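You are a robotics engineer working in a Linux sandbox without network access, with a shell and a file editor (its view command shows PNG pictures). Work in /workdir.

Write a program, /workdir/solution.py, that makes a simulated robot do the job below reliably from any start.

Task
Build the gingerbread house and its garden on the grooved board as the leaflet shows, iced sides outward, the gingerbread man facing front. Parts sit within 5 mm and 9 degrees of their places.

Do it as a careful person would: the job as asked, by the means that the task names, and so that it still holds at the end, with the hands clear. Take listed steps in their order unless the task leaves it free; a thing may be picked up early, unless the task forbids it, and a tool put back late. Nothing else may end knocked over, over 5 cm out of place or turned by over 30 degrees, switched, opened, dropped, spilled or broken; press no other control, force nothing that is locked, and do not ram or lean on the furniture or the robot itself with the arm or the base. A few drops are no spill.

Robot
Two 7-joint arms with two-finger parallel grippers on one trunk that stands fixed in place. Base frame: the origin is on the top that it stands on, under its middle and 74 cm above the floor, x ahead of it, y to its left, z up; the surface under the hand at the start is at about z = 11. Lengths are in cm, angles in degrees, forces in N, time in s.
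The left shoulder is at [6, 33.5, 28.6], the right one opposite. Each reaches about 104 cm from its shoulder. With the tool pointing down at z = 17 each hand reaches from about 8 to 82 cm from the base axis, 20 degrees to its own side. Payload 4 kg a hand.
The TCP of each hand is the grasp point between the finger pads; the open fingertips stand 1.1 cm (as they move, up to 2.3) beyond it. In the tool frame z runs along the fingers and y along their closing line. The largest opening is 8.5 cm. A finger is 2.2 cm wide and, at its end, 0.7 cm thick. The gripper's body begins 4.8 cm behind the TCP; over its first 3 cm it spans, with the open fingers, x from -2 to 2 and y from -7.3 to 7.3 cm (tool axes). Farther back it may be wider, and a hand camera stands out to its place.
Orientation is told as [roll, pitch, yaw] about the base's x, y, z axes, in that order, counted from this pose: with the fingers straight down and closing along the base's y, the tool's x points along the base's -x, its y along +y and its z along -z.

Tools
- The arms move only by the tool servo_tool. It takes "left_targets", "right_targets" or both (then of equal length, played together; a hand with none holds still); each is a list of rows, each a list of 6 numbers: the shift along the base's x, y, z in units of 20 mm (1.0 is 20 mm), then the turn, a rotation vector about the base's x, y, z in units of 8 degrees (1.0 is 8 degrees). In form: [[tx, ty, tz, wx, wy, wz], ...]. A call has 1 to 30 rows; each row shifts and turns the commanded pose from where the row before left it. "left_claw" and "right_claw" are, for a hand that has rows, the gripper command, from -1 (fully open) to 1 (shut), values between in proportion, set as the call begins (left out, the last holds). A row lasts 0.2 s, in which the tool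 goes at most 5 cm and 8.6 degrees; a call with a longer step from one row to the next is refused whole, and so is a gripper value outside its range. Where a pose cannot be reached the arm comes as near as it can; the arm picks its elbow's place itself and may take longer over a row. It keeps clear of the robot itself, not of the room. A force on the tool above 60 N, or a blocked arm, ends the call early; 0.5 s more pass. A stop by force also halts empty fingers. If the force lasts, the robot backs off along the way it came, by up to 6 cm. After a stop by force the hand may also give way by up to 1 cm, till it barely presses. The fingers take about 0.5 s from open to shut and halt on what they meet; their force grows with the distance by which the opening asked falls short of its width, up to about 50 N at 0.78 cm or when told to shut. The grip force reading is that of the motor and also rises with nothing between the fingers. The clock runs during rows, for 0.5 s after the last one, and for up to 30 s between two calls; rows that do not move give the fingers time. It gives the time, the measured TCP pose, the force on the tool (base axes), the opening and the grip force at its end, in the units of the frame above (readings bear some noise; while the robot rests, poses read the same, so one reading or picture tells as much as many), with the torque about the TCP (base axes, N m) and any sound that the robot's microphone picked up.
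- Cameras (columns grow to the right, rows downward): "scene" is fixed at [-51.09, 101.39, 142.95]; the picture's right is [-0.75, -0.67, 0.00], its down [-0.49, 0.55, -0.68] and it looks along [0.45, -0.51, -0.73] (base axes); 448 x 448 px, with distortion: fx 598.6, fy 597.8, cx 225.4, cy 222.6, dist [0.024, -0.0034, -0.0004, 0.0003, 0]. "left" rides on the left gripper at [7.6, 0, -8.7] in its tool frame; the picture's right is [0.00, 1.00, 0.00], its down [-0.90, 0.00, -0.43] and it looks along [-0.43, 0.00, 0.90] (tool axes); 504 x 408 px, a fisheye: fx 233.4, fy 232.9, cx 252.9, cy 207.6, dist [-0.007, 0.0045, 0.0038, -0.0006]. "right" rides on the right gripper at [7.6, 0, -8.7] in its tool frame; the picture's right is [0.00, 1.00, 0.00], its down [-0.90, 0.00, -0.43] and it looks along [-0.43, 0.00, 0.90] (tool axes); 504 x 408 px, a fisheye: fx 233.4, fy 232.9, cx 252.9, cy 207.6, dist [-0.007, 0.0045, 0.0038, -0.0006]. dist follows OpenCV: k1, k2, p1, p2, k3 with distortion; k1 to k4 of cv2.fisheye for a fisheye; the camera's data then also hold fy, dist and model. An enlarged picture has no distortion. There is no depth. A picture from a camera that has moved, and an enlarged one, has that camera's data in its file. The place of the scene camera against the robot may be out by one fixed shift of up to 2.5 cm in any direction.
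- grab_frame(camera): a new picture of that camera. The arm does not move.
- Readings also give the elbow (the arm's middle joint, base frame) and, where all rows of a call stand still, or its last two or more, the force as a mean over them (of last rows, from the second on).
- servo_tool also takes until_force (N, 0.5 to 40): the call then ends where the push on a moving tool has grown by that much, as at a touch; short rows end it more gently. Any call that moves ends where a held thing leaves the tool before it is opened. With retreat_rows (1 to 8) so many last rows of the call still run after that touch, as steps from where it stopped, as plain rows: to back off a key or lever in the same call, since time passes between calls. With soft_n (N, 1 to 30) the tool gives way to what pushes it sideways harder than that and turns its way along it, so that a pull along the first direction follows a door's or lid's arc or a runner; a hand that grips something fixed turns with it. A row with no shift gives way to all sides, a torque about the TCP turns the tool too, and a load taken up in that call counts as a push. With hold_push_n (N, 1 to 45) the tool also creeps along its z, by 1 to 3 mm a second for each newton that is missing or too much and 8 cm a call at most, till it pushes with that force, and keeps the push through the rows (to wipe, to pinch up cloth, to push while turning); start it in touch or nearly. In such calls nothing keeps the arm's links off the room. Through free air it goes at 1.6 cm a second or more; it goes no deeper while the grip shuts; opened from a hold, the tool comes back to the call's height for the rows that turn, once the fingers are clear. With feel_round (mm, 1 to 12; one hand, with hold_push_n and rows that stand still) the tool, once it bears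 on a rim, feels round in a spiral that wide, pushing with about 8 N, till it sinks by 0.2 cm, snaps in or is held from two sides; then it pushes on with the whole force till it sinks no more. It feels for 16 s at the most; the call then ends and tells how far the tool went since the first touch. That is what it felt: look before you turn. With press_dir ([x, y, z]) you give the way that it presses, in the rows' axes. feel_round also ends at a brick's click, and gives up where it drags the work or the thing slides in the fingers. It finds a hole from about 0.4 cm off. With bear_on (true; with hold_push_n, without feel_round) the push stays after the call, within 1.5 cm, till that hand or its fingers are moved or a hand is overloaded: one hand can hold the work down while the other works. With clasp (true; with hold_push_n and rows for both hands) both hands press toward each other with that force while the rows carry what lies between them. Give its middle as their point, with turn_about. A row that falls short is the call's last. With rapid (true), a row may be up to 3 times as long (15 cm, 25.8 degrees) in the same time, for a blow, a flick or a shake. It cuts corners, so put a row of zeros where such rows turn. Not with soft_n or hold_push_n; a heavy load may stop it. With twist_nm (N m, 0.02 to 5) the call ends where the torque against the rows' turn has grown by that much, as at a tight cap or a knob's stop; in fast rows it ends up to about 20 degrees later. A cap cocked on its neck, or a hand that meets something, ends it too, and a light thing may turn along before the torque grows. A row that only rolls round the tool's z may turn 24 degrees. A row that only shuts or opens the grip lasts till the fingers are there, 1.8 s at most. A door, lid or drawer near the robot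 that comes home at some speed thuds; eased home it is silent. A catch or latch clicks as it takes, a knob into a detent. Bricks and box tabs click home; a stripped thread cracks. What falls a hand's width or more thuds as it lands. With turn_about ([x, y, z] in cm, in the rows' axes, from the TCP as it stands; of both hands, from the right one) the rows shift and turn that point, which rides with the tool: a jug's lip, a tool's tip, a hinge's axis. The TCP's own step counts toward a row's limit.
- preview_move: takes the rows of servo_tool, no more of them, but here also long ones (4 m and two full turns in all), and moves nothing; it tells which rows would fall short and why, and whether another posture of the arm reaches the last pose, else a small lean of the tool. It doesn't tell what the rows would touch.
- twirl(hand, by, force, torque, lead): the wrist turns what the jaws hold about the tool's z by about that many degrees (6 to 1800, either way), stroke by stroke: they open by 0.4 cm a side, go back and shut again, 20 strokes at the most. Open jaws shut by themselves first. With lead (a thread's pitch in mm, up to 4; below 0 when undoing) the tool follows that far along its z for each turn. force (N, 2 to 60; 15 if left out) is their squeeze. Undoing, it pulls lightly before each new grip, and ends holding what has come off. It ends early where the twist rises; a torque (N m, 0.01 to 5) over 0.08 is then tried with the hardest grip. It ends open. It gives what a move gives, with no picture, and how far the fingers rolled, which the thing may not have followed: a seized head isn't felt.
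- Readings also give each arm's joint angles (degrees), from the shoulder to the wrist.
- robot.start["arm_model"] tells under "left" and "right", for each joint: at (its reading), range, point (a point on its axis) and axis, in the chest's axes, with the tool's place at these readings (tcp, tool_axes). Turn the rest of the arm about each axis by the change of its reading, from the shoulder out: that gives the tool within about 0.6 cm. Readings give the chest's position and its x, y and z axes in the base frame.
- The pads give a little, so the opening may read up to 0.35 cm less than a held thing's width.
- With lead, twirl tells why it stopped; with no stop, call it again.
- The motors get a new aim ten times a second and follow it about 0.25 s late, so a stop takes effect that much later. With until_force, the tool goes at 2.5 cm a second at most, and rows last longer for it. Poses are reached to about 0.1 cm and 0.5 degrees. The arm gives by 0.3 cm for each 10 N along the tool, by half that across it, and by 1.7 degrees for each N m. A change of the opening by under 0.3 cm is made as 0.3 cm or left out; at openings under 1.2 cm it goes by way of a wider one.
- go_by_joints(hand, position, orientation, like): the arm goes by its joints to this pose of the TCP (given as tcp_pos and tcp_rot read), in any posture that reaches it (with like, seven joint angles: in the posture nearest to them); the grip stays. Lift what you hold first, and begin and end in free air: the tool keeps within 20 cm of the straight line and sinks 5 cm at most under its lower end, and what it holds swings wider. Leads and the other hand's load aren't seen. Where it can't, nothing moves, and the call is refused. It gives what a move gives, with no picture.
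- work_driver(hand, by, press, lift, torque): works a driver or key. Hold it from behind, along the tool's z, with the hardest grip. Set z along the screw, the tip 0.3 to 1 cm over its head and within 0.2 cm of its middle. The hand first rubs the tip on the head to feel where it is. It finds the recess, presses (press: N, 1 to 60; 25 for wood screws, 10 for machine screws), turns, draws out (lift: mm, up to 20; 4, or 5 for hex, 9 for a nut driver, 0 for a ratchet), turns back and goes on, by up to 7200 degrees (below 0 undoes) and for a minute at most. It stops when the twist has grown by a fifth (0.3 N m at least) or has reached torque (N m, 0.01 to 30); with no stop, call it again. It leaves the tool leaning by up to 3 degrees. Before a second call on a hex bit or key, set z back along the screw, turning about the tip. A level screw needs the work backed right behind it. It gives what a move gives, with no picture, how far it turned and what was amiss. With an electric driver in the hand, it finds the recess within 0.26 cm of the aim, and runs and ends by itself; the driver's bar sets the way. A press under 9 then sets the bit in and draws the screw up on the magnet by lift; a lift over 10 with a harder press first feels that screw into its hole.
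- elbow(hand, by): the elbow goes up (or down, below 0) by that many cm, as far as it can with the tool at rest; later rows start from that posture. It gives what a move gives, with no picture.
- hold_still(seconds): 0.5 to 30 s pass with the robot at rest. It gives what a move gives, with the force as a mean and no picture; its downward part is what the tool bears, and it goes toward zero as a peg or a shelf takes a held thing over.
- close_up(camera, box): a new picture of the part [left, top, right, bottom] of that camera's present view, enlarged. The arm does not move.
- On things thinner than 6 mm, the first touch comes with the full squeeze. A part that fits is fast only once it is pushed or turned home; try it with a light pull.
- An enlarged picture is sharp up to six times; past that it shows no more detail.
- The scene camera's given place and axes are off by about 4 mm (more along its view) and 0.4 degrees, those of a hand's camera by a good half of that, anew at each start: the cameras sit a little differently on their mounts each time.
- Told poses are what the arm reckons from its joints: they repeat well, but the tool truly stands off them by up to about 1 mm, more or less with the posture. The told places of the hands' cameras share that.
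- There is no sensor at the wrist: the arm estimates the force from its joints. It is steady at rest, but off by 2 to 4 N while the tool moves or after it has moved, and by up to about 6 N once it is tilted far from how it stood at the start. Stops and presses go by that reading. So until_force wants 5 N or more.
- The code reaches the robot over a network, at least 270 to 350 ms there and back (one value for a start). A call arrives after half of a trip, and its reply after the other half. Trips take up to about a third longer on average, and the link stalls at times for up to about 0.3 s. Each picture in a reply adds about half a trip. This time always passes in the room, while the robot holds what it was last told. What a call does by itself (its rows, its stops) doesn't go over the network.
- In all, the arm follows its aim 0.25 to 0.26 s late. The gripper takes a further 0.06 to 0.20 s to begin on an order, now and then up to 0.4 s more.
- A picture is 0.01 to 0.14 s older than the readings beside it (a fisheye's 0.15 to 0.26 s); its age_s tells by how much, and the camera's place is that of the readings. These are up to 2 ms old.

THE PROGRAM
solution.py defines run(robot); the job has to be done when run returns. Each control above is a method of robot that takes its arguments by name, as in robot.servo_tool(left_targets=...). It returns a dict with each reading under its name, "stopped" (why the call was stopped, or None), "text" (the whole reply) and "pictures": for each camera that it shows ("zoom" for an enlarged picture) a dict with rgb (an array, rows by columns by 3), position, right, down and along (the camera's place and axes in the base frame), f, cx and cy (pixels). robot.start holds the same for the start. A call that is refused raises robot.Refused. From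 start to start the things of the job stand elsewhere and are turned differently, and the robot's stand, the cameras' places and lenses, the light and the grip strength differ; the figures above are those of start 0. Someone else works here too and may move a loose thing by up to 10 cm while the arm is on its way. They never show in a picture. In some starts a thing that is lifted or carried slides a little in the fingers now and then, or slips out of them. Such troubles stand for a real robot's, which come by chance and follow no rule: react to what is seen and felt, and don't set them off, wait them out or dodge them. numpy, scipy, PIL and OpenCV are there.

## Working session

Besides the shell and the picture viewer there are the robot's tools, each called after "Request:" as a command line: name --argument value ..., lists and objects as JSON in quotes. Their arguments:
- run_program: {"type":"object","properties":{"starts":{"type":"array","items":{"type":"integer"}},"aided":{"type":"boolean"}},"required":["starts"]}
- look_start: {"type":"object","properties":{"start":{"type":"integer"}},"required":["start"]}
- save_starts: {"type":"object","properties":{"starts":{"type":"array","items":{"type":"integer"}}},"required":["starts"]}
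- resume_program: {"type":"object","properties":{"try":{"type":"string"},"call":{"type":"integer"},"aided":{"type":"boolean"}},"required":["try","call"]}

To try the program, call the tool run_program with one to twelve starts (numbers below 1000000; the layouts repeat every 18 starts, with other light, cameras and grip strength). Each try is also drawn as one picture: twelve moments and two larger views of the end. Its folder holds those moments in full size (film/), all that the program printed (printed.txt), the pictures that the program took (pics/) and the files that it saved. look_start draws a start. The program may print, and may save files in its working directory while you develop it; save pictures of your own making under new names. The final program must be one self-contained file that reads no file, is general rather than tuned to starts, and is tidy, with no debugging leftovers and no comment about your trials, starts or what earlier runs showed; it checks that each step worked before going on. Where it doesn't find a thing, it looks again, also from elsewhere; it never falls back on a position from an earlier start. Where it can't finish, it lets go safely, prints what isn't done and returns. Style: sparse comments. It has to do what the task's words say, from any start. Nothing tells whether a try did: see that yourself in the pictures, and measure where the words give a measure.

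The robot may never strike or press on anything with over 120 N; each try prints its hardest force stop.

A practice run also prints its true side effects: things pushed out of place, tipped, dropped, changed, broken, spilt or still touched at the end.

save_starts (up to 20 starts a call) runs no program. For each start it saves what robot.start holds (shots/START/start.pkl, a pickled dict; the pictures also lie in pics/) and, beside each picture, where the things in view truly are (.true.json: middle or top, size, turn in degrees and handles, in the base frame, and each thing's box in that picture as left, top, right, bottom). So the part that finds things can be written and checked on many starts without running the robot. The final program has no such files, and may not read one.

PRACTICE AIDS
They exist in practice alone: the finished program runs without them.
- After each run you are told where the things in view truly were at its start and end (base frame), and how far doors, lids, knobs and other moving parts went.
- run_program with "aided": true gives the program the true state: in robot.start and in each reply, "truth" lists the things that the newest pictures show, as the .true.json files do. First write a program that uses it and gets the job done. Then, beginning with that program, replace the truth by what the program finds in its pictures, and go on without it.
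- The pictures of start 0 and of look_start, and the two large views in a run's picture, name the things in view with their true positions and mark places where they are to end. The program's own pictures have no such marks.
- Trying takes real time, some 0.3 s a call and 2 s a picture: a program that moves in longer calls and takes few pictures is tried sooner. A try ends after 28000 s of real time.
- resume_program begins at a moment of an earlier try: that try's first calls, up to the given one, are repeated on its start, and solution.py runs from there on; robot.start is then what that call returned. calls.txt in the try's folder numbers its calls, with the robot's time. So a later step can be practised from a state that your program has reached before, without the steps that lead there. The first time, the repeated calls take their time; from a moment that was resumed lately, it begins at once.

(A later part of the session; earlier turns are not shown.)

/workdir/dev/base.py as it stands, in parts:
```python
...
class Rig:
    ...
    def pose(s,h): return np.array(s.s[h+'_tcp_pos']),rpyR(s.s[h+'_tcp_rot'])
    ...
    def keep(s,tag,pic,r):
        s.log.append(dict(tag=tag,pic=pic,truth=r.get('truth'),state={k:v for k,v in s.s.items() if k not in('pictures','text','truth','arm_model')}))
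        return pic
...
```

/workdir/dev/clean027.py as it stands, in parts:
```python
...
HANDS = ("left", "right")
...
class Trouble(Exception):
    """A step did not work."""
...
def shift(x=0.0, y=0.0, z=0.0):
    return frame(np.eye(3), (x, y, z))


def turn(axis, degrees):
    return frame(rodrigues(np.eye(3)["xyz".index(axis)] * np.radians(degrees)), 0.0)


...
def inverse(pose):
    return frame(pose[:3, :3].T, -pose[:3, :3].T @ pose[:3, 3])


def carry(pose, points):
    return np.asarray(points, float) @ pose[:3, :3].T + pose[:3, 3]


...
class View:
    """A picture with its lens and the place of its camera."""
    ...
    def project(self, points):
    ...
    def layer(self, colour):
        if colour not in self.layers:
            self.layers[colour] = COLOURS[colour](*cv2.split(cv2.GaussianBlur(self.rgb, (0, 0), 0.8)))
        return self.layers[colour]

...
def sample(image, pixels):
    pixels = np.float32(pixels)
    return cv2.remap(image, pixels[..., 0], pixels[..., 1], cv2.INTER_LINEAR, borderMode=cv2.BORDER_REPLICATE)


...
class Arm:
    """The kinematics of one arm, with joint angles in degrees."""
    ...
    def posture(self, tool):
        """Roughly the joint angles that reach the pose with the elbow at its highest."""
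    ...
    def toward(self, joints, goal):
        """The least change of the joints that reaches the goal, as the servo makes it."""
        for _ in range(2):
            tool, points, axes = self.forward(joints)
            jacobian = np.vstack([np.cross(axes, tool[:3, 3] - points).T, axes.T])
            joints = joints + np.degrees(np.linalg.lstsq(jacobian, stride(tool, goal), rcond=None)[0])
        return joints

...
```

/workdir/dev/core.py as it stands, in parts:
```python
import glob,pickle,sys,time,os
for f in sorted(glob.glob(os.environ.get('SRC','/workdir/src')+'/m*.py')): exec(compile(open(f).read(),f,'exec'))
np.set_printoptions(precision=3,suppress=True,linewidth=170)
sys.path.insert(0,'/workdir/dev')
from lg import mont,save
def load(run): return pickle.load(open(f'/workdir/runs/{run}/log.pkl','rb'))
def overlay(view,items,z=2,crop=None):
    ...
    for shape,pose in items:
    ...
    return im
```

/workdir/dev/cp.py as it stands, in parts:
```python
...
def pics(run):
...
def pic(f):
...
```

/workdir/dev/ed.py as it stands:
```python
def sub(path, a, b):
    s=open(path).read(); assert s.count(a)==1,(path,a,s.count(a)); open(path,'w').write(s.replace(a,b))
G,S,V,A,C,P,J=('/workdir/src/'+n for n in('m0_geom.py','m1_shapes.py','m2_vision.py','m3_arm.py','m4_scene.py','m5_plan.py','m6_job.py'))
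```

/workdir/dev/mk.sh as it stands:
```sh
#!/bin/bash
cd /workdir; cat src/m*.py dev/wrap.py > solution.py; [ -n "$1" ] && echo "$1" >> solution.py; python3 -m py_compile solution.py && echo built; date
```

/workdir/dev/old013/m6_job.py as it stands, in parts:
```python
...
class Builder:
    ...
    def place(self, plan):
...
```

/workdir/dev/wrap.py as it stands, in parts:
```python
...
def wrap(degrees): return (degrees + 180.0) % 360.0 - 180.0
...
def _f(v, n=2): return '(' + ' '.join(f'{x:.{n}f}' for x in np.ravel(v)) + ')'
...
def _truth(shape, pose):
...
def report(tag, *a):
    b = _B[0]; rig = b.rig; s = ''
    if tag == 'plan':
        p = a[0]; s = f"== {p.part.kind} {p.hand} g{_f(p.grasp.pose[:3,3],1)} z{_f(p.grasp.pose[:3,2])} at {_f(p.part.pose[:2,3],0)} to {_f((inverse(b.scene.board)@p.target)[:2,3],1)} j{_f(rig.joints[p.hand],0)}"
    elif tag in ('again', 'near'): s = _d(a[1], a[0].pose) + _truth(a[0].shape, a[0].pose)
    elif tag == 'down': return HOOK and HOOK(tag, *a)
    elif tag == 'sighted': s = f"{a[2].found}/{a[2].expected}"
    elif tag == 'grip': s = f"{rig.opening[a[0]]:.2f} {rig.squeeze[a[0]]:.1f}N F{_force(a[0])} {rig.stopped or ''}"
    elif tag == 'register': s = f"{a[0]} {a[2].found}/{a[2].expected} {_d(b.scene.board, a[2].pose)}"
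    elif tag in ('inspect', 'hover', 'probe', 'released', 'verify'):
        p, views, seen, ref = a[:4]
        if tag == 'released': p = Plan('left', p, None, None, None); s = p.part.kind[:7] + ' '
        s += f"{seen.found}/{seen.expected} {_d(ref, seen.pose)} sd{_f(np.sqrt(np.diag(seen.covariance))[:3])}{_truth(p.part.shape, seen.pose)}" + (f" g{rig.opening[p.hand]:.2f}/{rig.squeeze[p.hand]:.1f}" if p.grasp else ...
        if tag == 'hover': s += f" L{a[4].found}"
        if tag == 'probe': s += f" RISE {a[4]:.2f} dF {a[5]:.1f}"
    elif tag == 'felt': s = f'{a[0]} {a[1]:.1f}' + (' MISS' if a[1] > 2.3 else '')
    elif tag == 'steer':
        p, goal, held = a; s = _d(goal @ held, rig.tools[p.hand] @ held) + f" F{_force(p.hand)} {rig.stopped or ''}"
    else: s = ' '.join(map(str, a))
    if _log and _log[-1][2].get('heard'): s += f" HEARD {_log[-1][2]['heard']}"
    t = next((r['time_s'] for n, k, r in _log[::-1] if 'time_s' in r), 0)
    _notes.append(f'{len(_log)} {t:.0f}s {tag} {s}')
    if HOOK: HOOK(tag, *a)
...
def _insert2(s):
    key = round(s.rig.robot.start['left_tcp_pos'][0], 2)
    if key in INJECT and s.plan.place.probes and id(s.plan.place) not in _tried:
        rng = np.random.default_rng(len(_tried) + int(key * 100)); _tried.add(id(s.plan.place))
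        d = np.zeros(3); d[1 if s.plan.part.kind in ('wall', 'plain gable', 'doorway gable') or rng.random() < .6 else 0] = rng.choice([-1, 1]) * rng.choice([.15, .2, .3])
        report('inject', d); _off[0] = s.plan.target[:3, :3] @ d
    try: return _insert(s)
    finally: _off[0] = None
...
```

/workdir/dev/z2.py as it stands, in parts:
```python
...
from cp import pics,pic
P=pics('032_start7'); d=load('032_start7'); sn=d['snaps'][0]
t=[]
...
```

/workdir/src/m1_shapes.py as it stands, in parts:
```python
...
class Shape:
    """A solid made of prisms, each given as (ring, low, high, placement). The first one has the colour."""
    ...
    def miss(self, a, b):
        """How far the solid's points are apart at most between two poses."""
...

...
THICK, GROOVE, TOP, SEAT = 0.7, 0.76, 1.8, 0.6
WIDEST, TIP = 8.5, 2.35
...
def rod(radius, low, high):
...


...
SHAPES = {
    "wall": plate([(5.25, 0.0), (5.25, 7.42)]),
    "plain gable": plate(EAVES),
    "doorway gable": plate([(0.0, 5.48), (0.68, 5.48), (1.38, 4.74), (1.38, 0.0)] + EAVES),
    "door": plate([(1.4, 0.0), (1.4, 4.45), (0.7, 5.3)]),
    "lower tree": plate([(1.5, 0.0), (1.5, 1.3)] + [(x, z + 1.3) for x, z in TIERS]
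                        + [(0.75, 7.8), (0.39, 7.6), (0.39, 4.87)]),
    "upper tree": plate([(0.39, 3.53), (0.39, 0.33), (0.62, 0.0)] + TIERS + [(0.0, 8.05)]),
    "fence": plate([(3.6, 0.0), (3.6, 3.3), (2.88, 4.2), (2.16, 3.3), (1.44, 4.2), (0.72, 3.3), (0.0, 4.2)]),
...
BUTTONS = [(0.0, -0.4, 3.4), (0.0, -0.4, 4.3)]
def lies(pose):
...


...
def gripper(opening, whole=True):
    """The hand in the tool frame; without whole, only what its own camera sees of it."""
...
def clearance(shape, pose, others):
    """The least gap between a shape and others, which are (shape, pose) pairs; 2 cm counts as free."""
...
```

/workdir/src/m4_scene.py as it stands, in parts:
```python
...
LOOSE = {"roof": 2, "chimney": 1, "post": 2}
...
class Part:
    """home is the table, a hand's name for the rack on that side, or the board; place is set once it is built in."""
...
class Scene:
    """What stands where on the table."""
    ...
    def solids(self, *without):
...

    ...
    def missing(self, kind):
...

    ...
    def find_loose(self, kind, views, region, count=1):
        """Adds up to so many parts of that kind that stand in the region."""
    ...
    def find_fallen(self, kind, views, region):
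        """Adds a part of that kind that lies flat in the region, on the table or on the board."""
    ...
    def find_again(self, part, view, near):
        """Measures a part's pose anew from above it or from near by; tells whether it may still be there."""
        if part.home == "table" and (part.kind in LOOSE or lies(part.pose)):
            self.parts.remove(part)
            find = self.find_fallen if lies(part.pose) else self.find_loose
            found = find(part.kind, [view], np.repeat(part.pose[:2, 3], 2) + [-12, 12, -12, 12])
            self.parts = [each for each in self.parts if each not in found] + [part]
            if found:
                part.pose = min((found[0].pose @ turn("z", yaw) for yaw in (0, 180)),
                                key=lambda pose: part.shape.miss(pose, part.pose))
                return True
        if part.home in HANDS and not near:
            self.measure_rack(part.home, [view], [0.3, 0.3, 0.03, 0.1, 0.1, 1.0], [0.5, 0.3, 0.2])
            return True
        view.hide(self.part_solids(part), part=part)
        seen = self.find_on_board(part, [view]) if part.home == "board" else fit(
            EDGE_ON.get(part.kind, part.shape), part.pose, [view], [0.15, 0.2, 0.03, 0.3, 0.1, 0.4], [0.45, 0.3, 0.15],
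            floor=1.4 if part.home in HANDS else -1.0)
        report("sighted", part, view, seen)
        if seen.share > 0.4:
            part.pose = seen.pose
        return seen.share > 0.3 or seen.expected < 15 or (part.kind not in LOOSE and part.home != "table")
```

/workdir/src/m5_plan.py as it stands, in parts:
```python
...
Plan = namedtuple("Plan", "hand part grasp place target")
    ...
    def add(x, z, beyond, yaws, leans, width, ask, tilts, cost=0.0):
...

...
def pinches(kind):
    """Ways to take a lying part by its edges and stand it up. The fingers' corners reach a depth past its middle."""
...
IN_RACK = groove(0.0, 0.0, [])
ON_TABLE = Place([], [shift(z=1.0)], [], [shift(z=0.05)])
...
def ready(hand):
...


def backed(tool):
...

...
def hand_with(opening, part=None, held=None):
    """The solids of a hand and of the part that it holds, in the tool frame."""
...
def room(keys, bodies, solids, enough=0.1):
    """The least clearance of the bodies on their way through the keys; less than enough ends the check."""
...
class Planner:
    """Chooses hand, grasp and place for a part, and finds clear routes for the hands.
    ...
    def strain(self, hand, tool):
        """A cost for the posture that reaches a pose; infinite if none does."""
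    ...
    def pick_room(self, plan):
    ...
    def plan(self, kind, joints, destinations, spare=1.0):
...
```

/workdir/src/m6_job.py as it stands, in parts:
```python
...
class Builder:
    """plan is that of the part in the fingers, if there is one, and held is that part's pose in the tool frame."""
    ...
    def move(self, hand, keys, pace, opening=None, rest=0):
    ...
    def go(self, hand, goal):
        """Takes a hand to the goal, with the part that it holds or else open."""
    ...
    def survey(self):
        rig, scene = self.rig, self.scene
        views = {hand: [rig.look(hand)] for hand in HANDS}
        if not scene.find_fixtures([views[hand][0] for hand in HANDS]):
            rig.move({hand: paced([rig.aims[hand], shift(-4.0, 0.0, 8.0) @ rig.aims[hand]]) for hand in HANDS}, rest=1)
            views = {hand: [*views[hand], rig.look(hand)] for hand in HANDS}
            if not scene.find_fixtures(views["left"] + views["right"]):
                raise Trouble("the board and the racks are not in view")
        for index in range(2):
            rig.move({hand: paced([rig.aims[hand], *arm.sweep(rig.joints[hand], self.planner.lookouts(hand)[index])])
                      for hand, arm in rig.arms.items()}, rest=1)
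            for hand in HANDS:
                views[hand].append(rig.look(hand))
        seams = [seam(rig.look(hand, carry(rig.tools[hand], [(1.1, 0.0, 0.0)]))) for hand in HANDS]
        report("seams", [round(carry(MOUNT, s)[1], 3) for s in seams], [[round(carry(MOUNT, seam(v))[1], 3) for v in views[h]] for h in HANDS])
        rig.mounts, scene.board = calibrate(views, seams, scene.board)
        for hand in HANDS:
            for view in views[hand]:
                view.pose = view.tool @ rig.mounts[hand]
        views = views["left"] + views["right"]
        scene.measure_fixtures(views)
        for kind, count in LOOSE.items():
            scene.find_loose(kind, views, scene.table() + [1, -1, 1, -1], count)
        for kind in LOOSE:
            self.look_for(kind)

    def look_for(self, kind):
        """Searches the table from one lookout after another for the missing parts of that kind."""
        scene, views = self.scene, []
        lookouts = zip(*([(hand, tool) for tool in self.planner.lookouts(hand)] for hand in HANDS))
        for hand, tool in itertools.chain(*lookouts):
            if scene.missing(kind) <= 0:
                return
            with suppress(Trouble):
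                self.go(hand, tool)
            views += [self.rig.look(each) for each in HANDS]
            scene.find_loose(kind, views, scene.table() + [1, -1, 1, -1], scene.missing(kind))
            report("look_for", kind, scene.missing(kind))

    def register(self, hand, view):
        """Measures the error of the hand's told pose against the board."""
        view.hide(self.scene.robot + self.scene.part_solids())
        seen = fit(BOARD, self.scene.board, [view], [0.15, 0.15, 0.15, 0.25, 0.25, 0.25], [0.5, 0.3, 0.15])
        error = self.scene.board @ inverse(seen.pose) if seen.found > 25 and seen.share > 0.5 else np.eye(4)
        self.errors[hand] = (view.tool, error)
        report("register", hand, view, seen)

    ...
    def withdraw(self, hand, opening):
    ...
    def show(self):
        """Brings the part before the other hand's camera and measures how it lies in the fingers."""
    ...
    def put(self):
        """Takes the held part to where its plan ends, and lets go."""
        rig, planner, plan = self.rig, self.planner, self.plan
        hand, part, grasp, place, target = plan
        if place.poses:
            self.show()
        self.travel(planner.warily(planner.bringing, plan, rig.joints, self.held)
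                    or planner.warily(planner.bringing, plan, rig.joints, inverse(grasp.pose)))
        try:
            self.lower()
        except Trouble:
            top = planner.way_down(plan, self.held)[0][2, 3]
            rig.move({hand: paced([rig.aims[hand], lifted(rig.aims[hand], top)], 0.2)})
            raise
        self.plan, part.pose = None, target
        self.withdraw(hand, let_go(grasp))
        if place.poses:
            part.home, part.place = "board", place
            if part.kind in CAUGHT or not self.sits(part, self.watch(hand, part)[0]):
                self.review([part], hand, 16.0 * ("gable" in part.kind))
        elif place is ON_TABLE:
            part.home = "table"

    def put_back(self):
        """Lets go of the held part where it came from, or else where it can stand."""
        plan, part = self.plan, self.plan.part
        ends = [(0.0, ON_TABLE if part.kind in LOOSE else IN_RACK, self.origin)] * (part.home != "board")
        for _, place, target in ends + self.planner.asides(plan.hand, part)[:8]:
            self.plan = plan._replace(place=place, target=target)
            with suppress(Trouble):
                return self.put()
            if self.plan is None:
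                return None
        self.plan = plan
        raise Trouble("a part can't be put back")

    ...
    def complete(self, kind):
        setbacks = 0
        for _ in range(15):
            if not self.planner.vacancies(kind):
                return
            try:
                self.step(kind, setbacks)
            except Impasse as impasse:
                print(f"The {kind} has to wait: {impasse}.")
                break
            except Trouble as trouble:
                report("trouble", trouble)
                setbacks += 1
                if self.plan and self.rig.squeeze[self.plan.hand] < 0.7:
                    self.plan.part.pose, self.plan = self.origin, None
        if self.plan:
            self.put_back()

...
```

```bash
cd /workdir/dev; python3 - <<'E'
from ed import *
sub(C,'''                part.pose = min((found[0].pose @ turn("z", yaw) for yaw in (0, 180)),
                                key=lambda pose: part.shape.miss(pose, part.pose))
''','''                yaws = (0,) if part.kind == "man" and not near else (0, 180)
                part.pose = min((found[0].pose @ turn("z", yaw) for yaw in yaws),
                                key=lambda pose: part.shape.miss(pose, part.pose))
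''')
sub(J,'''    def look_for(self, kind):
        """Searches the table from one lookout after another for the missing parts of that kind."""
        scene, views = self.scene, []
''','''    def look_for(self, kind, fallen=True):
        """Searches the table from one lookout after another for the missing parts of that kind."""
        scene, views, table = self.scene, [], self.scene.table() + [1, -1, 1, -1]
''')
sub(J,'''            scene.find_loose(kind, views, scene.table() + [1, -1, 1, -1], scene.missing(kind))
''','''            if kind in LOOSE:
                scene.find_loose(kind, views, table, scene.missing(kind))
            if fallen and kind != "roof" and len(views) > 2 and scene.missing(kind) > 0:
                scene.find_fallen(kind, views, table)
''')
sub(J,'''        for kind in LOOSE:
            self.look_for(kind)
''','''        for kind in LOOSE:
            self.look_for(kind, fallen=False)
''')
sub(J,'''    def register(self''','''    def seek(self):
        """Looks for the part that has left the fingers. If it is seen nowhere else, it has stayed where it was."""
        (hand, part, grasp), self.plan = self.plan[:3], None
        self.withdraw(hand, grasp.wide)
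        self.scene.parts.remove(part)
        self.look_for(part.kind)
        if self.scene.missing(part.kind) > 0:
            part.pose = self.origin
            self.scene.parts.append(part)

    def register(self''')
sub(J,'''                    self.plan.part.pose, self.plan = self.origin, None
''','''                    self.seek()
''')
sub(J,'''        if place.poses:
            self.show()
''','''        if place.poses or lies(self.origin):
            self.show()
''')
sub(J,'''ON_TABLE if part.kind in LOOSE else IN_RACK, self.origin''','''IN_RACK if part.home in HANDS else ON_TABLE, self.origin''')
sub('/workdir/dev/wrap.py','''    elif tag == 'grip':''','''    elif tag == 'fallen': s = a[0] + f" {len(a[1])} views " + (f"{a[2].found}/{a[2].expected} at {_f(a[2].pose[:3,3],1)} z{_f(a[2].pose[:3,2])}{_truth(SHAPES[a[0]], a[2].pose)} red {_f([sample(v.layer('red'), v.project(carry(a[2].pose, [BUTTONS]))).min() for v in a[1]])}" if a[2] else 'none')
    elif tag == 'grip':''')
E
cd ..; cat > dev/z3.py <<'E'
from core import *
from cp import pics,pic
P=pics('032_start7'); d=load('032_start7'); sn=d['snaps'][0]
arms={h:Arm(h,d['start']) for h in HANDS}; sc=Scene(arms); sc.board,sc.leaflet,sc.racks=sn['board'],sn['leaflet'],sn['racks']
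sc.parts=[Part(k,p,h) for k,p,h,_ in sn['parts'] if k!='man']; pl=Planner(arms,sc)
def report(*a):
    if a[0]=='fallen': s=a[3]; print(a[1],s and (s.found,s.expected,carry(s.pose,SHAPES[a[1]].middle),s.pose[:3,2],[sample(v.layer('red'), v.project(carry(s.pose, [BUTTONS]))).min() for v in a[2]]))
import core; core.report=report; Scene.find_fallen.__globals__['report']=report
def V(c,h):
    v=View(pic(P[c]),sn['mounts'][h]); v.own=[(gripper(0.0,False),v.tool)]; return v
for vs in ([(28,'right')],[(54,'left'),(55,'right')]):
    for kind in ('man','door','post','fence','chimney'):
        t=time.time(); f=sc.find_fallen(kind,[V(*x) for x in vs],sc.table()); print('  ',len(f),round(time.time()-t,1))
        if f: keep=f[0] if kind=='man' else keep; sc.parts.remove(f[0])
sc.parts.append(keep); print(keep.pose)
T={h:ready(h) for h in HANDS}; q={h:arms[h].toward(arms[h].posture(T[h]),T[h]) for h in HANDS}
t=time.time(); print(pl.plan('man',q,pl.destinations),time.time()-t)
for g in pinches('man'):
    tool=keep.pose@g.pose; p=Plan('right',keep,g,None,None); print(tool[:3,2],tool[:3,3],round(pl.pick_room(p),2),[round(pl.strain(h,tool),1) for h in HANDS])
r=pl.plan('man',q,pl.asides); print(r and (r[0].hand,r[0].grasp.pose[:3,2],r[0].target),time.time()-t)
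E
python3 dev/z3.py
```

```text
man (59, 69, array([ 18.934, -10.215,   2.149]), array([1.   , 0.024, 0.   ]), [np.float32(0.17676848)])
   1 1.2
door (31, 58, array([ 18.332, -10.253,   2.15 ]), array([1.   , 0.024, 0.   ]), [np.float32(0.17850482)])
   0 1.1
post (4, 25, array([ 32.704, -24.461,   0.692]), array([-0.763,  0.641,  0.077]), [np.float32(-0.08008696)])
   0 1.1
fence (26, 85, array([ 19.349, -10.462,   2.15 ]), array([ 0.175, -0.985,  0.   ]), [np.float32(0.0014354929)])
   0 1.3
chimney (13, 57, array([ 19.362, -11.993,   3.2  ]), array([-0.018,  1.   ,  0.   ]), [np.float32(0.0025969476)])
   0 1.1
man (139, 155, array([ 18.984, -10.302,   2.153]), array([1.   , 0.031, 0.   ]), [np.float32(0.28180397), np.float32(0.2955722)])
   1 1.3
door (57, 116, array([ 18.142, -10.199,   2.151]), array([ 1.   , -0.003,  0.   ]), [np.float32(0.2694594), np.float32(0.29549134)])
   0 1.5
post (0, 31, array([  0.649, -24.824,   0.692]), array([-0.641, -0.763,  0.077]), [np.float32(-0.0037747428), np.float32(-0.073225126)])
   0 1.7
fence (15, 40, array([-21.645,  -5.162,   0.351]), array([-0.988, -0.152, -0.   ]), [np.float32(-0.073808156), np.float32(-0.023643803)])
   0 1.6
chimney (43, 121, array([ 18.07 , -10.293,   3.2  ]), array([ 0.004, -1.   , -0.   ]), [np.float32(-0.0008105857), np.float32(0.011386386)])
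   0 1.5
[[  0.031   0.      1.     15.486]
 [ -1.     -0.      0.031 -10.411]
 [  0.     -1.      0.      2.153]
 [  0.      0.      0.      1.   ]]
None 0.08609938621520996
[-0.707 -0.022  0.707] [ 22.65  -10.189  -0.049] -24.87 [inf, inf]
[-0.707 -0.022 -0.707] [ 22.649 -10.188   4.356] 0.13 [np.float64(0.9), np.float64(1.8)]
[-0.573 -0.018  0.819] [ 22.216 -10.202  -0.163] -27.91 [inf, inf]
[-0.573 -0.018 -0.819] [ 22.216 -10.202   4.47 ] 0.13 [np.float64(0.9), np.float64(1.6)]
[-0.422 -0.013  0.906] [ 21.769 -10.216  -0.199] -30.03 [inf, inf]
[-0.422 -0.013 -0.906] [ 21.769 -10.216   4.506] 0.13 [np.float64(0.8), np.float64(1.1)]
[-0.259 -0.008  0.966] [ 21.323 -10.23   -0.158] -31.16 [inf, inf]
[-0.259 -0.008 -0.966] [ 21.323 -10.23    4.465] 0.13 [np.float64(0.7), np.float64(0.9)]
[-0.707 -0.022 -0.707] [ 22.649 -10.188   4.356] 0.13 [np.float64(0.3), np.float64(0.2)]
[-0.707 -0.022  0.707] [ 22.65  -10.189  -0.049] -24.87 [inf, inf]
[-0.573 -0.018 -0.819] [ 22.216 -10.202   4.47 ] 0.13 [np.float64(0.3), np.float64(0.2)]
[-0.573 -0.018  0.819] [ 22.216 -10.202  -0.163] -27.91 [inf, inf]
[-0.422 -0.013 -0.906] [ 21.769 -10.216   4.506] 0.13 [np.float64(0.3), np.float64(0.2)]
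[-0.422 -0.013  0.906] [ 21.769 -10.216  -0.199] -30.03 [inf, inf]
[-0.259 -0.008 -0.966] [ 21.323 -10.23    4.465] 0.13 [np.float64(0.3), np.float64(0.2)]
[-0.259 -0.008  0.966] [ 21.323 -10.23   -0.158] -31.16 [inf, inf]
('left', array([ 0.   ,  0.819, -0.574]), array([[-1.   ,  0.031,  0.   , 50.   ],
       [-0.031, -1.   ,  0.   , 34.404],
       [ 0.   ,  0.   ,  1.   ,  0.   ],
       [ 0.   ,  0.   ,  0.   ,  1.   ]])) 2.6766796112060547
```

```bash
cd /workdir; (cd dev; python3 -c "
from ed import *
sub(C,'seen.share < 0.6:','seen.share < 0.65:')"); cat > dev/drop.py <<'E'

_show, _dropped = Builder.show, set()
DROP = ('door', 'lower tree', 'upper tree', 'man', 'fence', 'post', 'chimney')
def _show2(s):
    hand, part, grasp = s.plan[:3]
    if part.kind in DROP and part.kind not in _dropped and s.plan.place.poses:
        _dropped.add(part.kind)
        rng = np.random.default_rng(len(_dropped) + int(s.rig.robot.start['left_tcp_pos'][0] * 100))
        house = any(p.place and p.kind == 'wall' for p in s.scene.parts)
        for _ in range(200):
            if rng.random() < .4 and not house: x, y, z = carry(s.scene.board, (rng.uniform(-5, 5), rng.uniform(2, 6), TOP))
            else:
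                x0, x1, y0, y1 = s.scene.table() + [10, -10, 10, -10]
                x, y, z = rng.uniform(max(x0, 8), x1), rng.uniform(y0, y1), 0.0
                if clearance(Shape([rod(7.5, 0.0, 5.0)]), shift(x, y), s.scene.solids(part)) <= 0: continue
            pose = shift(x, y, z + 2.5) @ turn('z', rng.uniform(0, 360)) @ turn('x', rng.choice([-1, 1]) * (60 if part.kind == 'chimney' else 25))
            tool = pose @ inverse(s.held)
            if s.planner.strain(hand, tool) > 3 or room([tool, backed(tool)], hand_with(WIDEST), s.scene.solids(part)) < 1: continue
            try: s.go(hand, tool)
            except Trouble: continue
            s.rig.move({}, {hand: grasp.wide + 1.5}, rest=4)
            report('DROPPED', part.kind, _f((x, y, z), 0))
            raise Trouble('dropped on purpose')
    return _show(s)
Builder.show = _show2
E
dev/mk.sh "$(cat dev/drop.py)
SKIP = ('plain gable', 'wall', 'doorway gable', 'roof', 'chimney')"
```

```text
built
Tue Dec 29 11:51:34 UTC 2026
```

Request:
run_program --starts '[0,2,9,11]' --aided true

```text
start 0: the program ran to its end; ended at 1239 s after 579 calls; force stops 0; side effects: none; picture: runs/033_start0/film.png
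truly, at the start (base frame, cm): grooved board middle [37.9, 1.7, 0.9], turned -91.0 degrees; doorway gable middle [43.5, 28.5, 6.7], turned -90.0 degrees; plain gable middle [43.5, -26.5, 6.7], turned -90.0 degrees; biscuit door middle [38.5, 21.7, 3.1], turned -90.0 degrees; gingerbread man middle [38.5, -20.3, 3.9], turned -90.0 degrees; window wall middle [38.5, 31.7, 4.1], turned -90.0 degrees; lower tree half middle [33.5, 23.9, 4.3], turned -90.0 degrees; upper tree half middle [33.5, 33.1, 4.4], turned -90.0 degrees; biscuit fence middle [28.5, 32.5, 2.5], turned -90.0 degrees; candy post middle [15.1, 23.5, 3.2], turned -112.0 degrees; window wall middle [38.5, -29.7, 4.1], turned -90.0 degrees; lower tree half middle [33.5, -21.9, 4.3], turned -90.0 degrees; upper tree half middle [33.5, -31.1, 4.4], turned -90.0 degrees; biscuit fence middle [28.5, -30.5, 2.5], turned -90.0 degrees; candy post middle [17.4, 8.3, 3.2], turned 29.0 degrees; roof panel middle [36.2, 48.7, 1.3], turned -36.0 degrees
truly, at the end (base frame, cm): grooved board middle [37.9, 1.7, 0.9], turned -91.0 degrees; doorway gable middle [43.5, 28.5, 6.7], turned -90.0 degrees; plain gable middle [43.5, -26.5, 6.7], turned -90.0 degrees; biscuit door middle [34.5, 4.0, 3.3], turned 179.0 degrees; gingerbread man middle [50.1, -51.8, 0.4], turned -177.0 degrees; window wall middle [38.5, 31.7, 4.1], turned -90.0 degrees; lower tree half middle [33.3, 12.4, 4.5], turned -91.0 degrees; upper tree half middle [33.3, 12.4, 5.8], turned 179.0 degrees; biscuit fence middle [27.2, 10.4, 2.7], turned -91.0 degrees; candy post middle [27.1, 4.6, 3.8], turned -82.0 degrees; window wall middle [38.5, -29.7, 4.1], turned -90.0 degrees; lower tree half middle [32.9, -8.8, 4.5], turned -90.0 degrees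; upper tree half middle [32.9, -8.8, 5.8], turned -1.0 degrees; biscuit fence middle [26.9, -6.6, 2.7], turned -91.0 degrees; candy post middle [40.6, 0.6, 2.5], turned 144.0 degrees; roof panel middle [36.2, 48.7, 1.3], turned -36.0 degrees
The man has to wait: there is no way to reach it.
The post has to wait: it is nowhere to be seen.
The man has to wait: there is no way to reach it.
The post has to wait: it is nowhere to be seen.
Not in place: plain gable, wall, wall, doorway gable, roof, roof, chimney, man, post
placed 8

start 2: the program ran to its end; ended at 831 s after 397 calls; force stops 0; side effects: none; picture: runs/033_start2/film.png
truly, at the start (base frame, cm): grooved board middle [30.0, 8.5, 0.9], turned -88.0 degrees; doorway gable middle [38.5, 38.5, 6.7], turned -90.0 degrees; plain gable middle [38.5, -16.5, 6.7], turned -90.0 degrees; biscuit door middle [33.5, 31.7, 3.1], turned -90.0 degrees; gingerbread man middle [33.5, -10.3, 3.9], turned -90.0 degrees; window wall middle [33.5, 41.7, 4.1], turned -90.0 degrees; lower tree half middle [28.5, 33.9, 4.3], turned -90.0 degrees; upper tree half middle [28.5, 43.1, 4.4], turned -90.0 degrees; biscuit fence middle [23.5, 42.5, 2.5], turned -90.0 degrees; candy post middle [15.9, 28.7, 3.2], turned -32.0 degrees; window wall middle [33.5, -19.7, 4.1], turned -90.0 degrees; lower tree half middle [28.5, -11.9, 4.3], turned -90.0 degrees; upper tree half middle [28.5, -21.1, 4.4], turned -90.0 degrees; biscuit fence middle [23.5, -20.5, 2.5], turned -90.0 degrees; candy post middle [51.8, -10.9, 3.2], turned -47.0 degrees; roof panel middle [17.9, 59.1, 1.3], turned 146.0 degrees
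truly, at the end (base frame, cm): grooved board middle [30.0, 8.5, 0.9], turned -88.0 degrees; doorway gable middle [38.5, 38.5, 6.7], turned -90.0 degrees; plain gable middle [38.5, -16.5, 6.7], turned -90.0 degrees; biscuit door middle [26.6, 10.7, 3.3], turned -178.0 degrees; gingerbread man middle [28.8, 7.6, 2.5], turned -110.0 degrees; window wall middle [33.5, 41.7, 4.1], turned -90.0 degrees; lower tree half middle [24.9, 19.0, 4.5], turned -88.0 degrees; upper tree half middle [28.5, 43.1, 4.4], turned -90.0 degrees; biscuit fence middle [19.0, 16.7, 2.7], turned 91.0 degrees; candy post middle [19.1, 10.9, 3.8], turned -61.0 degrees; window wall middle [33.5, -19.7, 4.1], turned -90.0 degrees; lower tree half middle [30.4, 12.0, 2.2], turned -114.0 degrees; upper tree half middle [28.5, -21.1, 4.4], turned -90.0 degrees; biscuit fence middle [19.5, -0.3, 2.7], turned -89.0 degrees; candy post middle [30.1, 12.8, 3.1], turned -100.0 degrees; roof panel middle [17.9, 59.1, 1.3], turned 146.0 degrees
The lower tree has to wait: there is no way to reach it.
The man has to wait: there is no way to reach it.
The post has to wait: it is nowhere to be seen.
The lower tree has to wait: there is no way to reach it.
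The man has to wait: there is no way to reach it.
The post has to wait: it is nowhere to be seen.
Not in place: plain gable, wall, wall, doorway gable, roof, roof, chimney, lower tree, upper tree, upper tree, man, post
placed 5

start 9: the program ran to its end; ended at 1151 s after 574 calls; force stops 0; side effects: none; picture: runs/033_start9/film.png
truly, at the start (base frame, cm): grooved board middle [37.5, 11.2, 0.9], turned -94.0 degrees; doorway gable middle [43.5, 38.5, 6.7], turned -90.0 degrees; plain gable middle [43.5, -16.5, 6.7], turned -90.0 degrees; biscuit door middle [38.5, 31.7, 3.1], turned -90.0 degrees; gingerbread man middle [38.5, -10.3, 3.9], turned -90.0 degrees; window wall middle [38.5, 41.7, 4.1], turned -90.0 degrees; lower tree half middle [33.5, 33.9, 4.3], turned -90.0 degrees; upper tree half middle [33.5, 43.1, 4.4], turned -90.0 degrees; biscuit fence middle [28.5, 42.5, 2.5], turned -90.0 degrees; candy post middle [53.0, 41.1, 3.2], turned 45.0 degrees; window wall middle [38.5, -19.7, 4.1], turned -90.0 degrees; lower tree half middle [33.5, -11.9, 4.3], turned -90.0 degrees; upper tree half middle [33.5, -21.1, 4.4], turned -90.0 degrees; biscuit fence middle [28.5, -20.5, 2.5], turned -90.0 degrees; candy post middle [47.3, -7.2, 3.2], turned 42.0 degrees; roof panel middle [14.4, 48.8, 1.3], turned 145.0 degrees
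truly, at the end (base frame, cm): grooved board middle [37.5, 11.2, 0.9], turned -94.0 degrees; doorway gable middle [43.5, 38.5, 6.7], turned -90.0 degrees; plain gable middle [43.5, -16.5, 6.7], turned -90.0 degrees; biscuit door middle [34.3, 13.6, 3.3], turned 176.0 degrees; gingerbread man middle [38.3, 10.7, 2.2], turned -74.0 degrees; window wall middle [38.5, 41.7, 4.1], turned -90.0 degrees; lower tree half middle [33.4, 22.1, 4.5], turned -94.0 degrees; upper tree half middle [33.4, 22.1, 5.8], turned -4.0 degrees; biscuit fence middle [27.3, 20.4, 2.7], turned 86.0 degrees; candy post middle [26.9, 14.6, 3.8], turned 11.0 degrees; window wall middle [38.5, -19.7, 4.1], turned -90.0 degrees; lower tree half middle [32.0, 0.9, 4.5], turned -94.0 degrees; upper tree half middle [32.0, 1.0, 5.8], turned 176.0 degrees; biscuit fence middle [26.1, 3.4, 2.7], turned 86.0 degrees; candy post middle [37.0, 16.2, 2.5], turned 77.0 degrees; roof panel middle [14.4, 48.8, 1.3], turned 145.0 degrees
The man has to wait: there is no way to reach it.
The post has to wait: it is nowhere to be seen.
The man has to wait: there is no way to reach it.
The post has to wait: it is nowhere to be seen.
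Not in place: plain gable, wall, wall, doorway gable, roof, roof, chimney, man, post
placed 8

start 11: the program ran to its end; ended at 1245 s after 594 calls; force stops 0; side effects: none; picture: runs/033_start11/film.png
truly, at the start (base frame, cm): grooved board middle [37.4, 6.7, 0.9], turned -97.0 degrees; doorway gable middle [43.5, 33.5, 6.7], turned -90.0 degrees; plain gable middle [43.5, -21.5, 6.7], turned -90.0 degrees; biscuit door middle [38.5, 26.7, 3.1], turned -90.0 degrees; gingerbread man middle [38.5, -15.3, 3.9], turned -90.0 degrees; window wall middle [38.5, 36.7, 4.1], turned -90.0 degrees; lower tree half middle [33.5, 28.9, 4.3], turned -90.0 degrees; upper tree half middle [33.5, 38.1, 4.4], turned -90.0 degrees; biscuit fence middle [28.5, 37.5, 2.5], turned -90.0 degrees; candy post middle [50.4, 37.4, 3.2], turned 50.0 degrees; window wall middle [38.5, -24.7, 4.1], turned -90.0 degrees; lower tree half middle [33.5, -16.9, 4.3], turned -90.0 degrees; upper tree half middle [33.5, -26.1, 4.4], turned -90.0 degrees; biscuit fence middle [28.5, -25.5, 2.5], turned -90.0 degrees; candy post middle [43.1, -34.5, 3.2], turned 72.0 degrees; roof panel middle [21.0, 53.2, 1.3], turned 104.0 degrees
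truly, at the end (base frame, cm): grooved board middle [37.4, 6.7, 0.9], turned -97.0 degrees; doorway gable middle [43.5, 33.5, 6.7], turned -90.0 degrees; plain gable middle [43.5, -21.5, 6.7], turned -90.0 degrees; biscuit door middle [34.3, 9.2, 3.3], turned 173.0 degrees; gingerbread man middle [30.9, 3.2, 4.1], turned -96.0 degrees; window wall middle [38.5, 36.7, 4.1], turned -90.0 degrees; lower tree half middle [33.9, 17.7, 4.5], turned -97.0 degrees; upper tree half middle [33.9, 17.7, 5.8], turned 173.0 degrees; biscuit fence middle [27.7, 16.4, 2.7], turned 83.0 degrees; candy post middle [27.0, 10.6, 3.8], turned 13.0 degrees; window wall middle [38.5, -24.7, 4.1], turned -90.0 degrees; lower tree half middle [31.4, -3.3, 4.5], turned -96.0 degrees; upper tree half middle [31.4, -3.4, 5.8], turned 174.0 degrees; biscuit fence middle [25.7, -0.6, 2.7], turned -97.0 degrees; candy post middle [39.5, 4.3, 2.5], turned -39.0 degrees; roof panel middle [21.0, 53.2, 1.3], turned 104.0 degrees
The post has to wait: it is nowhere to be seen.
The post has to wait: it is nowhere to be seen.
Not in place: plain gable, wall, wall, doorway gable, roof, roof, chimney, post
placed 9
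```

```bash
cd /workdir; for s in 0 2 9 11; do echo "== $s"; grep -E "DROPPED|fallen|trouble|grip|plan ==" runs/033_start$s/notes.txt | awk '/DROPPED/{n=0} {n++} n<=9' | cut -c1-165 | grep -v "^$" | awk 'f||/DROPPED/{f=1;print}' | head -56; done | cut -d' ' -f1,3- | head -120
```

```text
==
23 DROPPED door (41 3 2)
23 trouble dropped on purpose
31 fallen door 4 views 87/116 at (41.4 2.3 2.2) z(0.60 -0.80 -0.00) T biscuit d(-0.15 -0.00 0.05) y-2 t90 red (-0.00 0.02 0.01 0.02)
35 plan == door right g(-0.0 -2.3 4.3) z(0.00 0.82 -0.57) at (41 2) to (50.0 16.8) j(22 10 1 82 -0 88 -21)
37 fallen door 1 views 34/43 at (41.6 2.5 2.1) z(0.53 -0.85 0.00) T biscuit d(-0.06 -0.05 0.05) y3 t90 red (0.01)
39 fallen door 1 views 58/58 at (41.5 2.5 2.1) z(0.58 -0.81 0.00) T biscuit d(0.02 -0.05 0.06) y-1 t90 red (-0.01)
41 grip 2.81 1.5N F(-1.1 -0.4 -0.3) 
47 grip 2.81 4.8N F(-0.2 0.6 0.2) 
56 plan == door right g(-0.0 0.0 5.0) z(0.00 0.00 -1.00) at (54 -49) to (-2.2 -3.4) j(20 58 6 86 47 71 38)
89 DROPPED lower tree (42 0 2)
89 trouble dropped on purpose
97 fallen lower tree 4 views 199/225 at (42.8 -0.3 2.1) z(0.90 -0.44 -0.00) T lower tre(0.06 0.07 0.05) y-0 t90 red (-0.00 0.02 0.01 0.02)
97 plan == lower tree left g(0.1 -0.0 7.6) z(-0.14 0.00 -0.99) at (33 24) to (-10.6 -4.8) j(4 -5 14 117 -35 76 -70)
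103 grip 0.68 4.3N F(0.5 -0.8 0.9) 
127 plan == lower tree right g(-0.0 -2.2 6.5) z(0.00 0.82 -0.57) at (43 -0) to (50.2 12.8) j(20 10 -2 82 0 88 -21)
129 fallen lower tree 1 views 73/88 at (42.9 -0.4 2.1) z(0.90 -0.43 0.00) T lower tre(0.02 0.00 0.05) y-1 t90 red (0.02)
131 fallen lower tree 1 views 107/123 at (42.9 -0.4 2.1) z(0.90 -0.43 0.00) T lower tre(0.04 0.00 0.06) y-0 t90 red (0.02)
133 grip 3.76 1.4N F(-0.7 -2.7 -0.5) 
181 DROPPED upper tree (44 1 2)
181 trouble dropped on purpose
189 fallen upper tree 4 views 178/213 at (42.7 1.7 2.2) z(-0.78 0.63 -0.00) T upper tre(-0.13 0.09 0.05) y180 t90 red (0.01 0.02 0.02 -0.00)
189 plan == upper tree left g(-0.0 0.0 9.1) z(0.00 0.00 -1.00) at (34 33) to (-10.6 -4.8) j(5 -5 14 117 -34 76 -70)
195 grip 0.68 3.2N F(0.4 0.8 2.4) 
219 plan == upper tree right g(-0.0 -2.2 4.3) z(0.00 0.97 -0.26) at (43 2) to (50.2 16.8) j(22 10 1 82 -0 88 -21)
221 fallen upper tree 1 views 119/121 at (42.9 1.8 2.1) z(-0.78 0.62 0.00) T upper tre(-0.06 -0.08 0.05) y179 t90 red (0.01)
223 fallen upper tree 1 views 114/114 at (43.0 1.8 2.1) z(-0.78 0.62 0.00) T upper tre(-0.12 -0.18 0.06) y180 t90 red (0.00)
225 grip 3.80 0.9N F(-2.3 -0.1 3.6) 
280 DROPPED man (43 -1 2)
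280 trouble dropped on purpose
288 fallen man 4 views 134/157 at (43.6 -0.7 2.2) z(1.00 0.00 0.00) T gingerbre(0.03 -0.00 0.04) y1 t90 red (-0.02 0.09 0.08 0.03)
292 plan == man right g(0.0 2.4 6.3) z(-0.00 -0.91 -0.42) at (44 -1) to (50.2 12.8) j(21 10 -0 82 -0 88 -21)
294 fallen man 1 views 64/73 at (43.7 -0.8 2.1) z(1.00 0.02 0.00) T gingerbre(-0.01 -0.08 0.05) y-0 t90 red (0.26)
294 trouble it has been moved
299 plan == man right g(-0.0 -2.4 6.3) z(0.00 0.91 -0.42) at (44 -1) to (50.2 12.8) j(22 10 2 82 -0 88 -20)
301 fallen man 1 views 66/73 at (43.7 -0.8 2.1) z(1.00 0.02 0.00) T gingerbre(-0.00 -0.13 0.05) y-0 t90 red (0.25)
303 fallen man 1 views 66/73 at (43.7 -0.8 2.1) z(1.00 0.02 0.00) T gingerbre(0.01 -0.14 0.05) y-0 t90 red (0.35)
336 DROPPED fence (43 -3 2)
336 trouble dropped on purpose
344 fallen fence 4 views 155/187 at (43.5 -2.3 2.2) z(0.16 0.99 -0.00) T biscuit f(0.08 -0.17 0.04) y-179 t90 red (-0.00 -0.00 0.00 0.02)
344 plan == fence left g(0.4 -0.0 4.4) z(-0.37 0.00 -0.93) at (29 32) to (-8.5 -10.8) j(0 -5 10 117 -35 77 -70)
350 grip 0.68 3.7N F(2.4 -0.3 2.0) 
377 plan == fence left g(-0.0 -1.7 3.1) z(0.00 0.71 -0.71) at (44 -2) to (6.8 -23.8) j(21 10 0 82 0 88 -21)
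379 fallen fence 1 views 53/53 at (43.4 -2.5 2.1) z(0.14 0.99 0.00) T biscuit f(-0.02 0.03 0.05) y180 t90 red (-0.01)
381 fallen fence 1 views 85/86 at (43.4 -2.5 2.1) z(0.14 0.99 0.00) T biscuit f(-0.04 -0.03 0.05) y180 t90 red (-0.01)
383 grip 7.20 0.0N F(1.0 -1.2 -0.5) 
435 DROPPED post (43 3 2)
435 trouble dropped on purpose
443 fallen post 4 views 24/87 at (42.7 3.1 2.3) z(-0.63 -0.77 0.08) T candy pos(0.09 -0.16 0.01) y3 t85 red (-0.00 0.08 0.04 -0.00)
446 fallen post 6 views 47/174 at (38.1 -3.0 2.3) z(0.49 0.87 0.08) T candy pos(-0.89 0.97 0.01) y173 t85 red (-0.00 0.04 0.07 -0.01 0.06 0.03)
449 fallen post 8 views 0/29 at (68.1 -38.9 0.4) z(0.00 1.00 0.08) red (0.00 -0.01 -0.01 -0.03 -0.02 -0.00 -0.01 -0.05)
452 fallen post 10 views 0/29 at (68.1 -38.9 0.4) z(0.00 1.00 0.08) red (0.00 -0.01 -0.01 -0.03 -0.02 -0.00 -0.01 -0.05 -0.01 -0.02)
455 fallen post 12 views 0/43 at (68.1 -38.9 0.4) z(0.00 1.00 0.08) red (0.00 -0.00 -0.01 -0.03 -0.02 -0.00 -0.01 -0.04 -0.01 -0.02 -0.01 -0.02)
458 fallen post 14 views 0/43 at (68.1 -38.9 0.4) z(0.00 1.00 0.08) red (0.00 -0.00 -0.01 -0.03 -0.02 -0.00 -0.01 -0.04 -0.01 -0.02 -0.01 -0.02 -0.01 0.01)
461 fallen post 16 views 179/616 at (38.6 -5.4 2.3) z(0.17 0.98 0.08) red (-0.00 0.16 0.18 -0.00 0.21 0.15 0.18 0.21 0.08 0.18 0.18 0.12 0.17 0.16 0.17 0.25)
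==
23 DROPPED door (35 4 2)
23 trouble dropped on purpose
31 fallen door 4 views 114/144 at (34.5 5.0 2.1) z(-0.07 1.00 0.00) T biscuit d(0.09 -0.10 0.06) y4 t90 red (-0.00 0.00 0.01 0.01)
35 plan == door right g(-0.0 -2.3 4.3) z(0.00 0.82 -0.57) at (34 5) to (39.7 22.9) j(23 10 2 82 -0 88 -21)
37 fallen door 1 views 43/58 at (34.5 4.9 2.1) z(-0.08 1.00 0.00) T biscuit d(-0.03 -0.05 0.05) y3 t90 red (-0.00)
39 fallen door 1 views 57/58 at (34.5 4.6 2.1) z(-0.12 0.99 0.00) T biscuit d(-0.36 0.03 0.06) y1 t90 red (-0.00)
41 grip 2.81 1.5N F(0.0 1.1 1.0) 
47 grip 2.81 4.1N F(-1.3 1.9 0.5) 
57 plan == door right g(-0.0 0.0 5.0) z(0.00 0.00 -1.00) at (54 -31) to (-2.2 -3.4) j(54 64 32 83 22 67 -132)
90 DROPPED lower tree (35 10 2)
90 trouble dropped on purpose
98 fallen lower tree 4 views 132/152 at (33.9 10.3 2.1) z(-0.91 0.41 0.00) T lower tre(-0.07 -0.01 0.05) y-180 t90 red (-0.00 0.01 0.02 -0.01)
98 plan == lower tree left g(0.4 -0.0 7.5) z(-0.37 0.00 -0.93) at (29 34) to (-10.6 -4.8) j(-10 -6 13 118 -28 88 -52)
104 grip 0.67 4.2N F(1.5 -0.6 2.1) 
128 plan == man right g(0.0 0.0 7.8) z(-0.00 -0.00 -1.00) at (33 -10) to (4.2 -6.0) j(23 10 2 82 -0 88 -20)
134 grip 2.03 5.7N F(0.2 1.1 0.3) 
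137 DROPPED man (33 6 2)
137 trouble dropped on purpose
145 fallen man 4 views 89/115 at (32.0 6.6 2.2) z(-0.95 0.33 -0.00) T gingerbre(0.11 0.11 0.34) y179 t94 red (-0.01 0.01 0.02 0.01)
149 plan == fence right g(-1.8 0.0 4.3) z(0.37 0.00 -0.93) at (23 -20) to (8.5 -10.8) j(22 10 0 82 0 88 -21)
155 grip 0.67 4.5N F(0.5 0.9 -1.3) 
158 DROPPED fence (50 -25 0)
158 trouble dropped on purpose
166 fallen fence 4 views 156/170 at (50.8 -25.7 0.3) z(0.63 -0.78 -0.00) T biscuit f(-0.22 -0.15 0.05) y0 t90 red (-0.00 -0.03 -0.05 -0.06)
166 plan == fence left g(-3.0 0.0 4.3) z(0.37 0.00 -0.93) at (24 43) to (-8.5 -10.8) j(-3 -6 19 118 -28 88 -53)
172 grip 0.67 4.4N F(-0.2 2.5 1.5) 
199 plan == fence right g(-0.0 -1.7 2.8) z(0.00 0.82 -0.57) at (51 -26) to (44.1 26.8) j(21 10 -0 82 0 88 -21)
201 fallen fence 1 views 86/86 at (50.6 -25.5 0.3) z(0.62 -0.78 0.00) T biscuit f(-0.06 0.05 0.05) y0 t90 red (-0.02)
203 fallen fence 1 views 86/86 at (50.6 -25.3 0.3) z(0.61 -0.79 0.00) T biscuit f(0.11 0.13 0.05) y1 t90 red (-0.01)
205 grip 7.19 2.4N F(0.9 -1.9 -1.8) 
250 DROPPED post (33 12 2)
250 trouble dropped on purpose
258 fallen post 4 views 5/21 at (25.5 14.3 2.2) z(1.00 -0.00 0.08) T candy pos(1.52 1.47 0.61) y-10 t86 red (-0.00 -0.00 -0.01 0.01)
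261 fallen post 6 views 8/36 at (31.9 14.2 2.2) z(-1.00 -0.00 0.08) T candy pos(1.39 1.26 0.61) y170 t86 red (0.01 0.10 -0.02 0.01 0.01 0.10)
264 fallen post 8 views 6/48 at (25.5 14.3 2.2) z(1.00 -0.00 0.08) T candy pos(1.52 1.47 0.61) y-10 t86 red (-0.00 -0.00 -0.01 0.01 0.00 -0.01 -0.01 0.00)
267 fallen post 10 views 5/98 at (30.5 14.2 2.2) z(-1.00 0.00 0.08) red (-0.00 -0.00 -0.00 0.00 -0.00 -0.00 -0.00 0.02 -0.00 -0.00)
270 fallen post 12 views 0/18 at (18.0 0.1 0.4) z(0.01 -1.00 0.08) red (0.00 -0.01 -0.01 -0.01 -0.01 -0.01 -0.02 -0.01 -0.00 -0.01 -0.01 -0.01)
273 fallen post 14 views 8/124 at (24.0 13.8 2.2) z(1.00 -0.00 0.08) red (0.01 0.11 0.09 0.01 0.10 0.11 0.09 0.10 0.09 0.13 0.08 0.14 0.07 0.10)
276 fallen post 16 views 0/112 at (60.7 44.6 0.4) z(0.86 0.50 0.08) red (-0.05 -0.00 -0.01 -0.01 -0.06 -0.01 0.01 -0.02 -0.01 -0.00 -0.00 -0.01 -0.07 -0.00 -0.0
==
24 DROPPED door (43 15 2)
24 trouble dropped on purpose
33 fallen door 4 views 119/161 at (42.4 15.0 2.2) z(-0.11 0.99 0.00) T biscuit d(-0.18 -0.16 0.05) y-175 t90 red (0.00 0.00 0.01 -0.01)
37 plan == door left g(-0.0 -2.3 4.3) z(0.00 0.82 -0.57) at (42 15) to (-50.1 -3.1) j(20 10 -2 82 0 88 -21)
39 fallen door 1 views 44/58 at (42.7 14.9 2.1) z(-0.20 0.98 0.00) T biscuit d(-0.26 -0.14 0.05) y179 t90 red (-0.00)
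41 fallen door 1 views 58/58 at (42.6 14.9 2.1) z(-0.19 0.98 0.00) T biscuit d(-0.26 -0.13 0.06) y-180 t90 red (-0.01)
43 grip 2.79 1.9N F(0.4 -1.2 -1.5) 
52 plan == door left g(0.0 -0.0 5.0) z(-0.00 0.00 -1.00) at (38 61) to (-2.2 -3.4) j(10 66 38 79 8 75 -131)
58 grip 0.71 3.9N F(-0.5 -0.3 0.5) 
85 DROPPED lower tree (43 14 2)
85 trouble dropped on purpose
93 fallen lower tree 4 views 182/214 at (43.4 13.4 2.1) z(0.22 -0.97 0.00) T lower tre(0.15 -0.01 0.05) y1 t90 red (-0.01 0.00 0.00 -0.01)
93 plan == lower tree left g(0.1 -0.0 7.6) z(-0.14 0.00 -0.99) at (34 34) to (-10.6 -4.8) j(-25 -0 5 113 -30 87 -53)
99 grip 0.67 3.4N F(0.1 -0.1 1.5) 
122 plan == lower tree left g(-0.0 -2.2 6.5) z(0.00 0.82 -0.57) at (43 13) to (-49.9 -3.1) j(19 10 -3 82 1 88 -22)
124 fallen lower tree 1 views 99/107 at (43.4 13.4 2.1) z(0.23 -0.97 0.00) T lower tre(0.08 -0.02 0.05) y1 t90 red (0.00)
126 fallen lower tree 1 views 86/96 at (43.4 13.5 2.1) z(0.23 -0.97 -0.00) T lower tre(0.21 0.04 0.06) y1 t90 red (0.01)
128 grip 3.76 1.3N F(1.0 -0.2 2.8) 
184 DROPPED upper tree (41 15 2)
184 trouble dropped on purpose
193 fallen upper tree 4 views 236/293 at (41.3 15.4 2.2) z(0.53 0.85 -0.00) T upper tre(-0.03 -0.12 0.05) y-1 t90 red (0.01 0.01 0.01 -0.01)
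193 plan == upper tree right g(-0.0 0.0 9.1) z(0.00 0.00 -1.00) at (34 -21) to (10.6 -4.8) j(20 5 -6 99 1 76 65)
199 grip 0.67 2.9N F(0.9 0.0 -0.9) 
223 plan == upper tree left g(-0.0 -2.2 5.2) z(0.00 0.82 -0.57) at (41 15) to (-49.9 -3.1) j(21 10 -1 82 0 88 -21)
```

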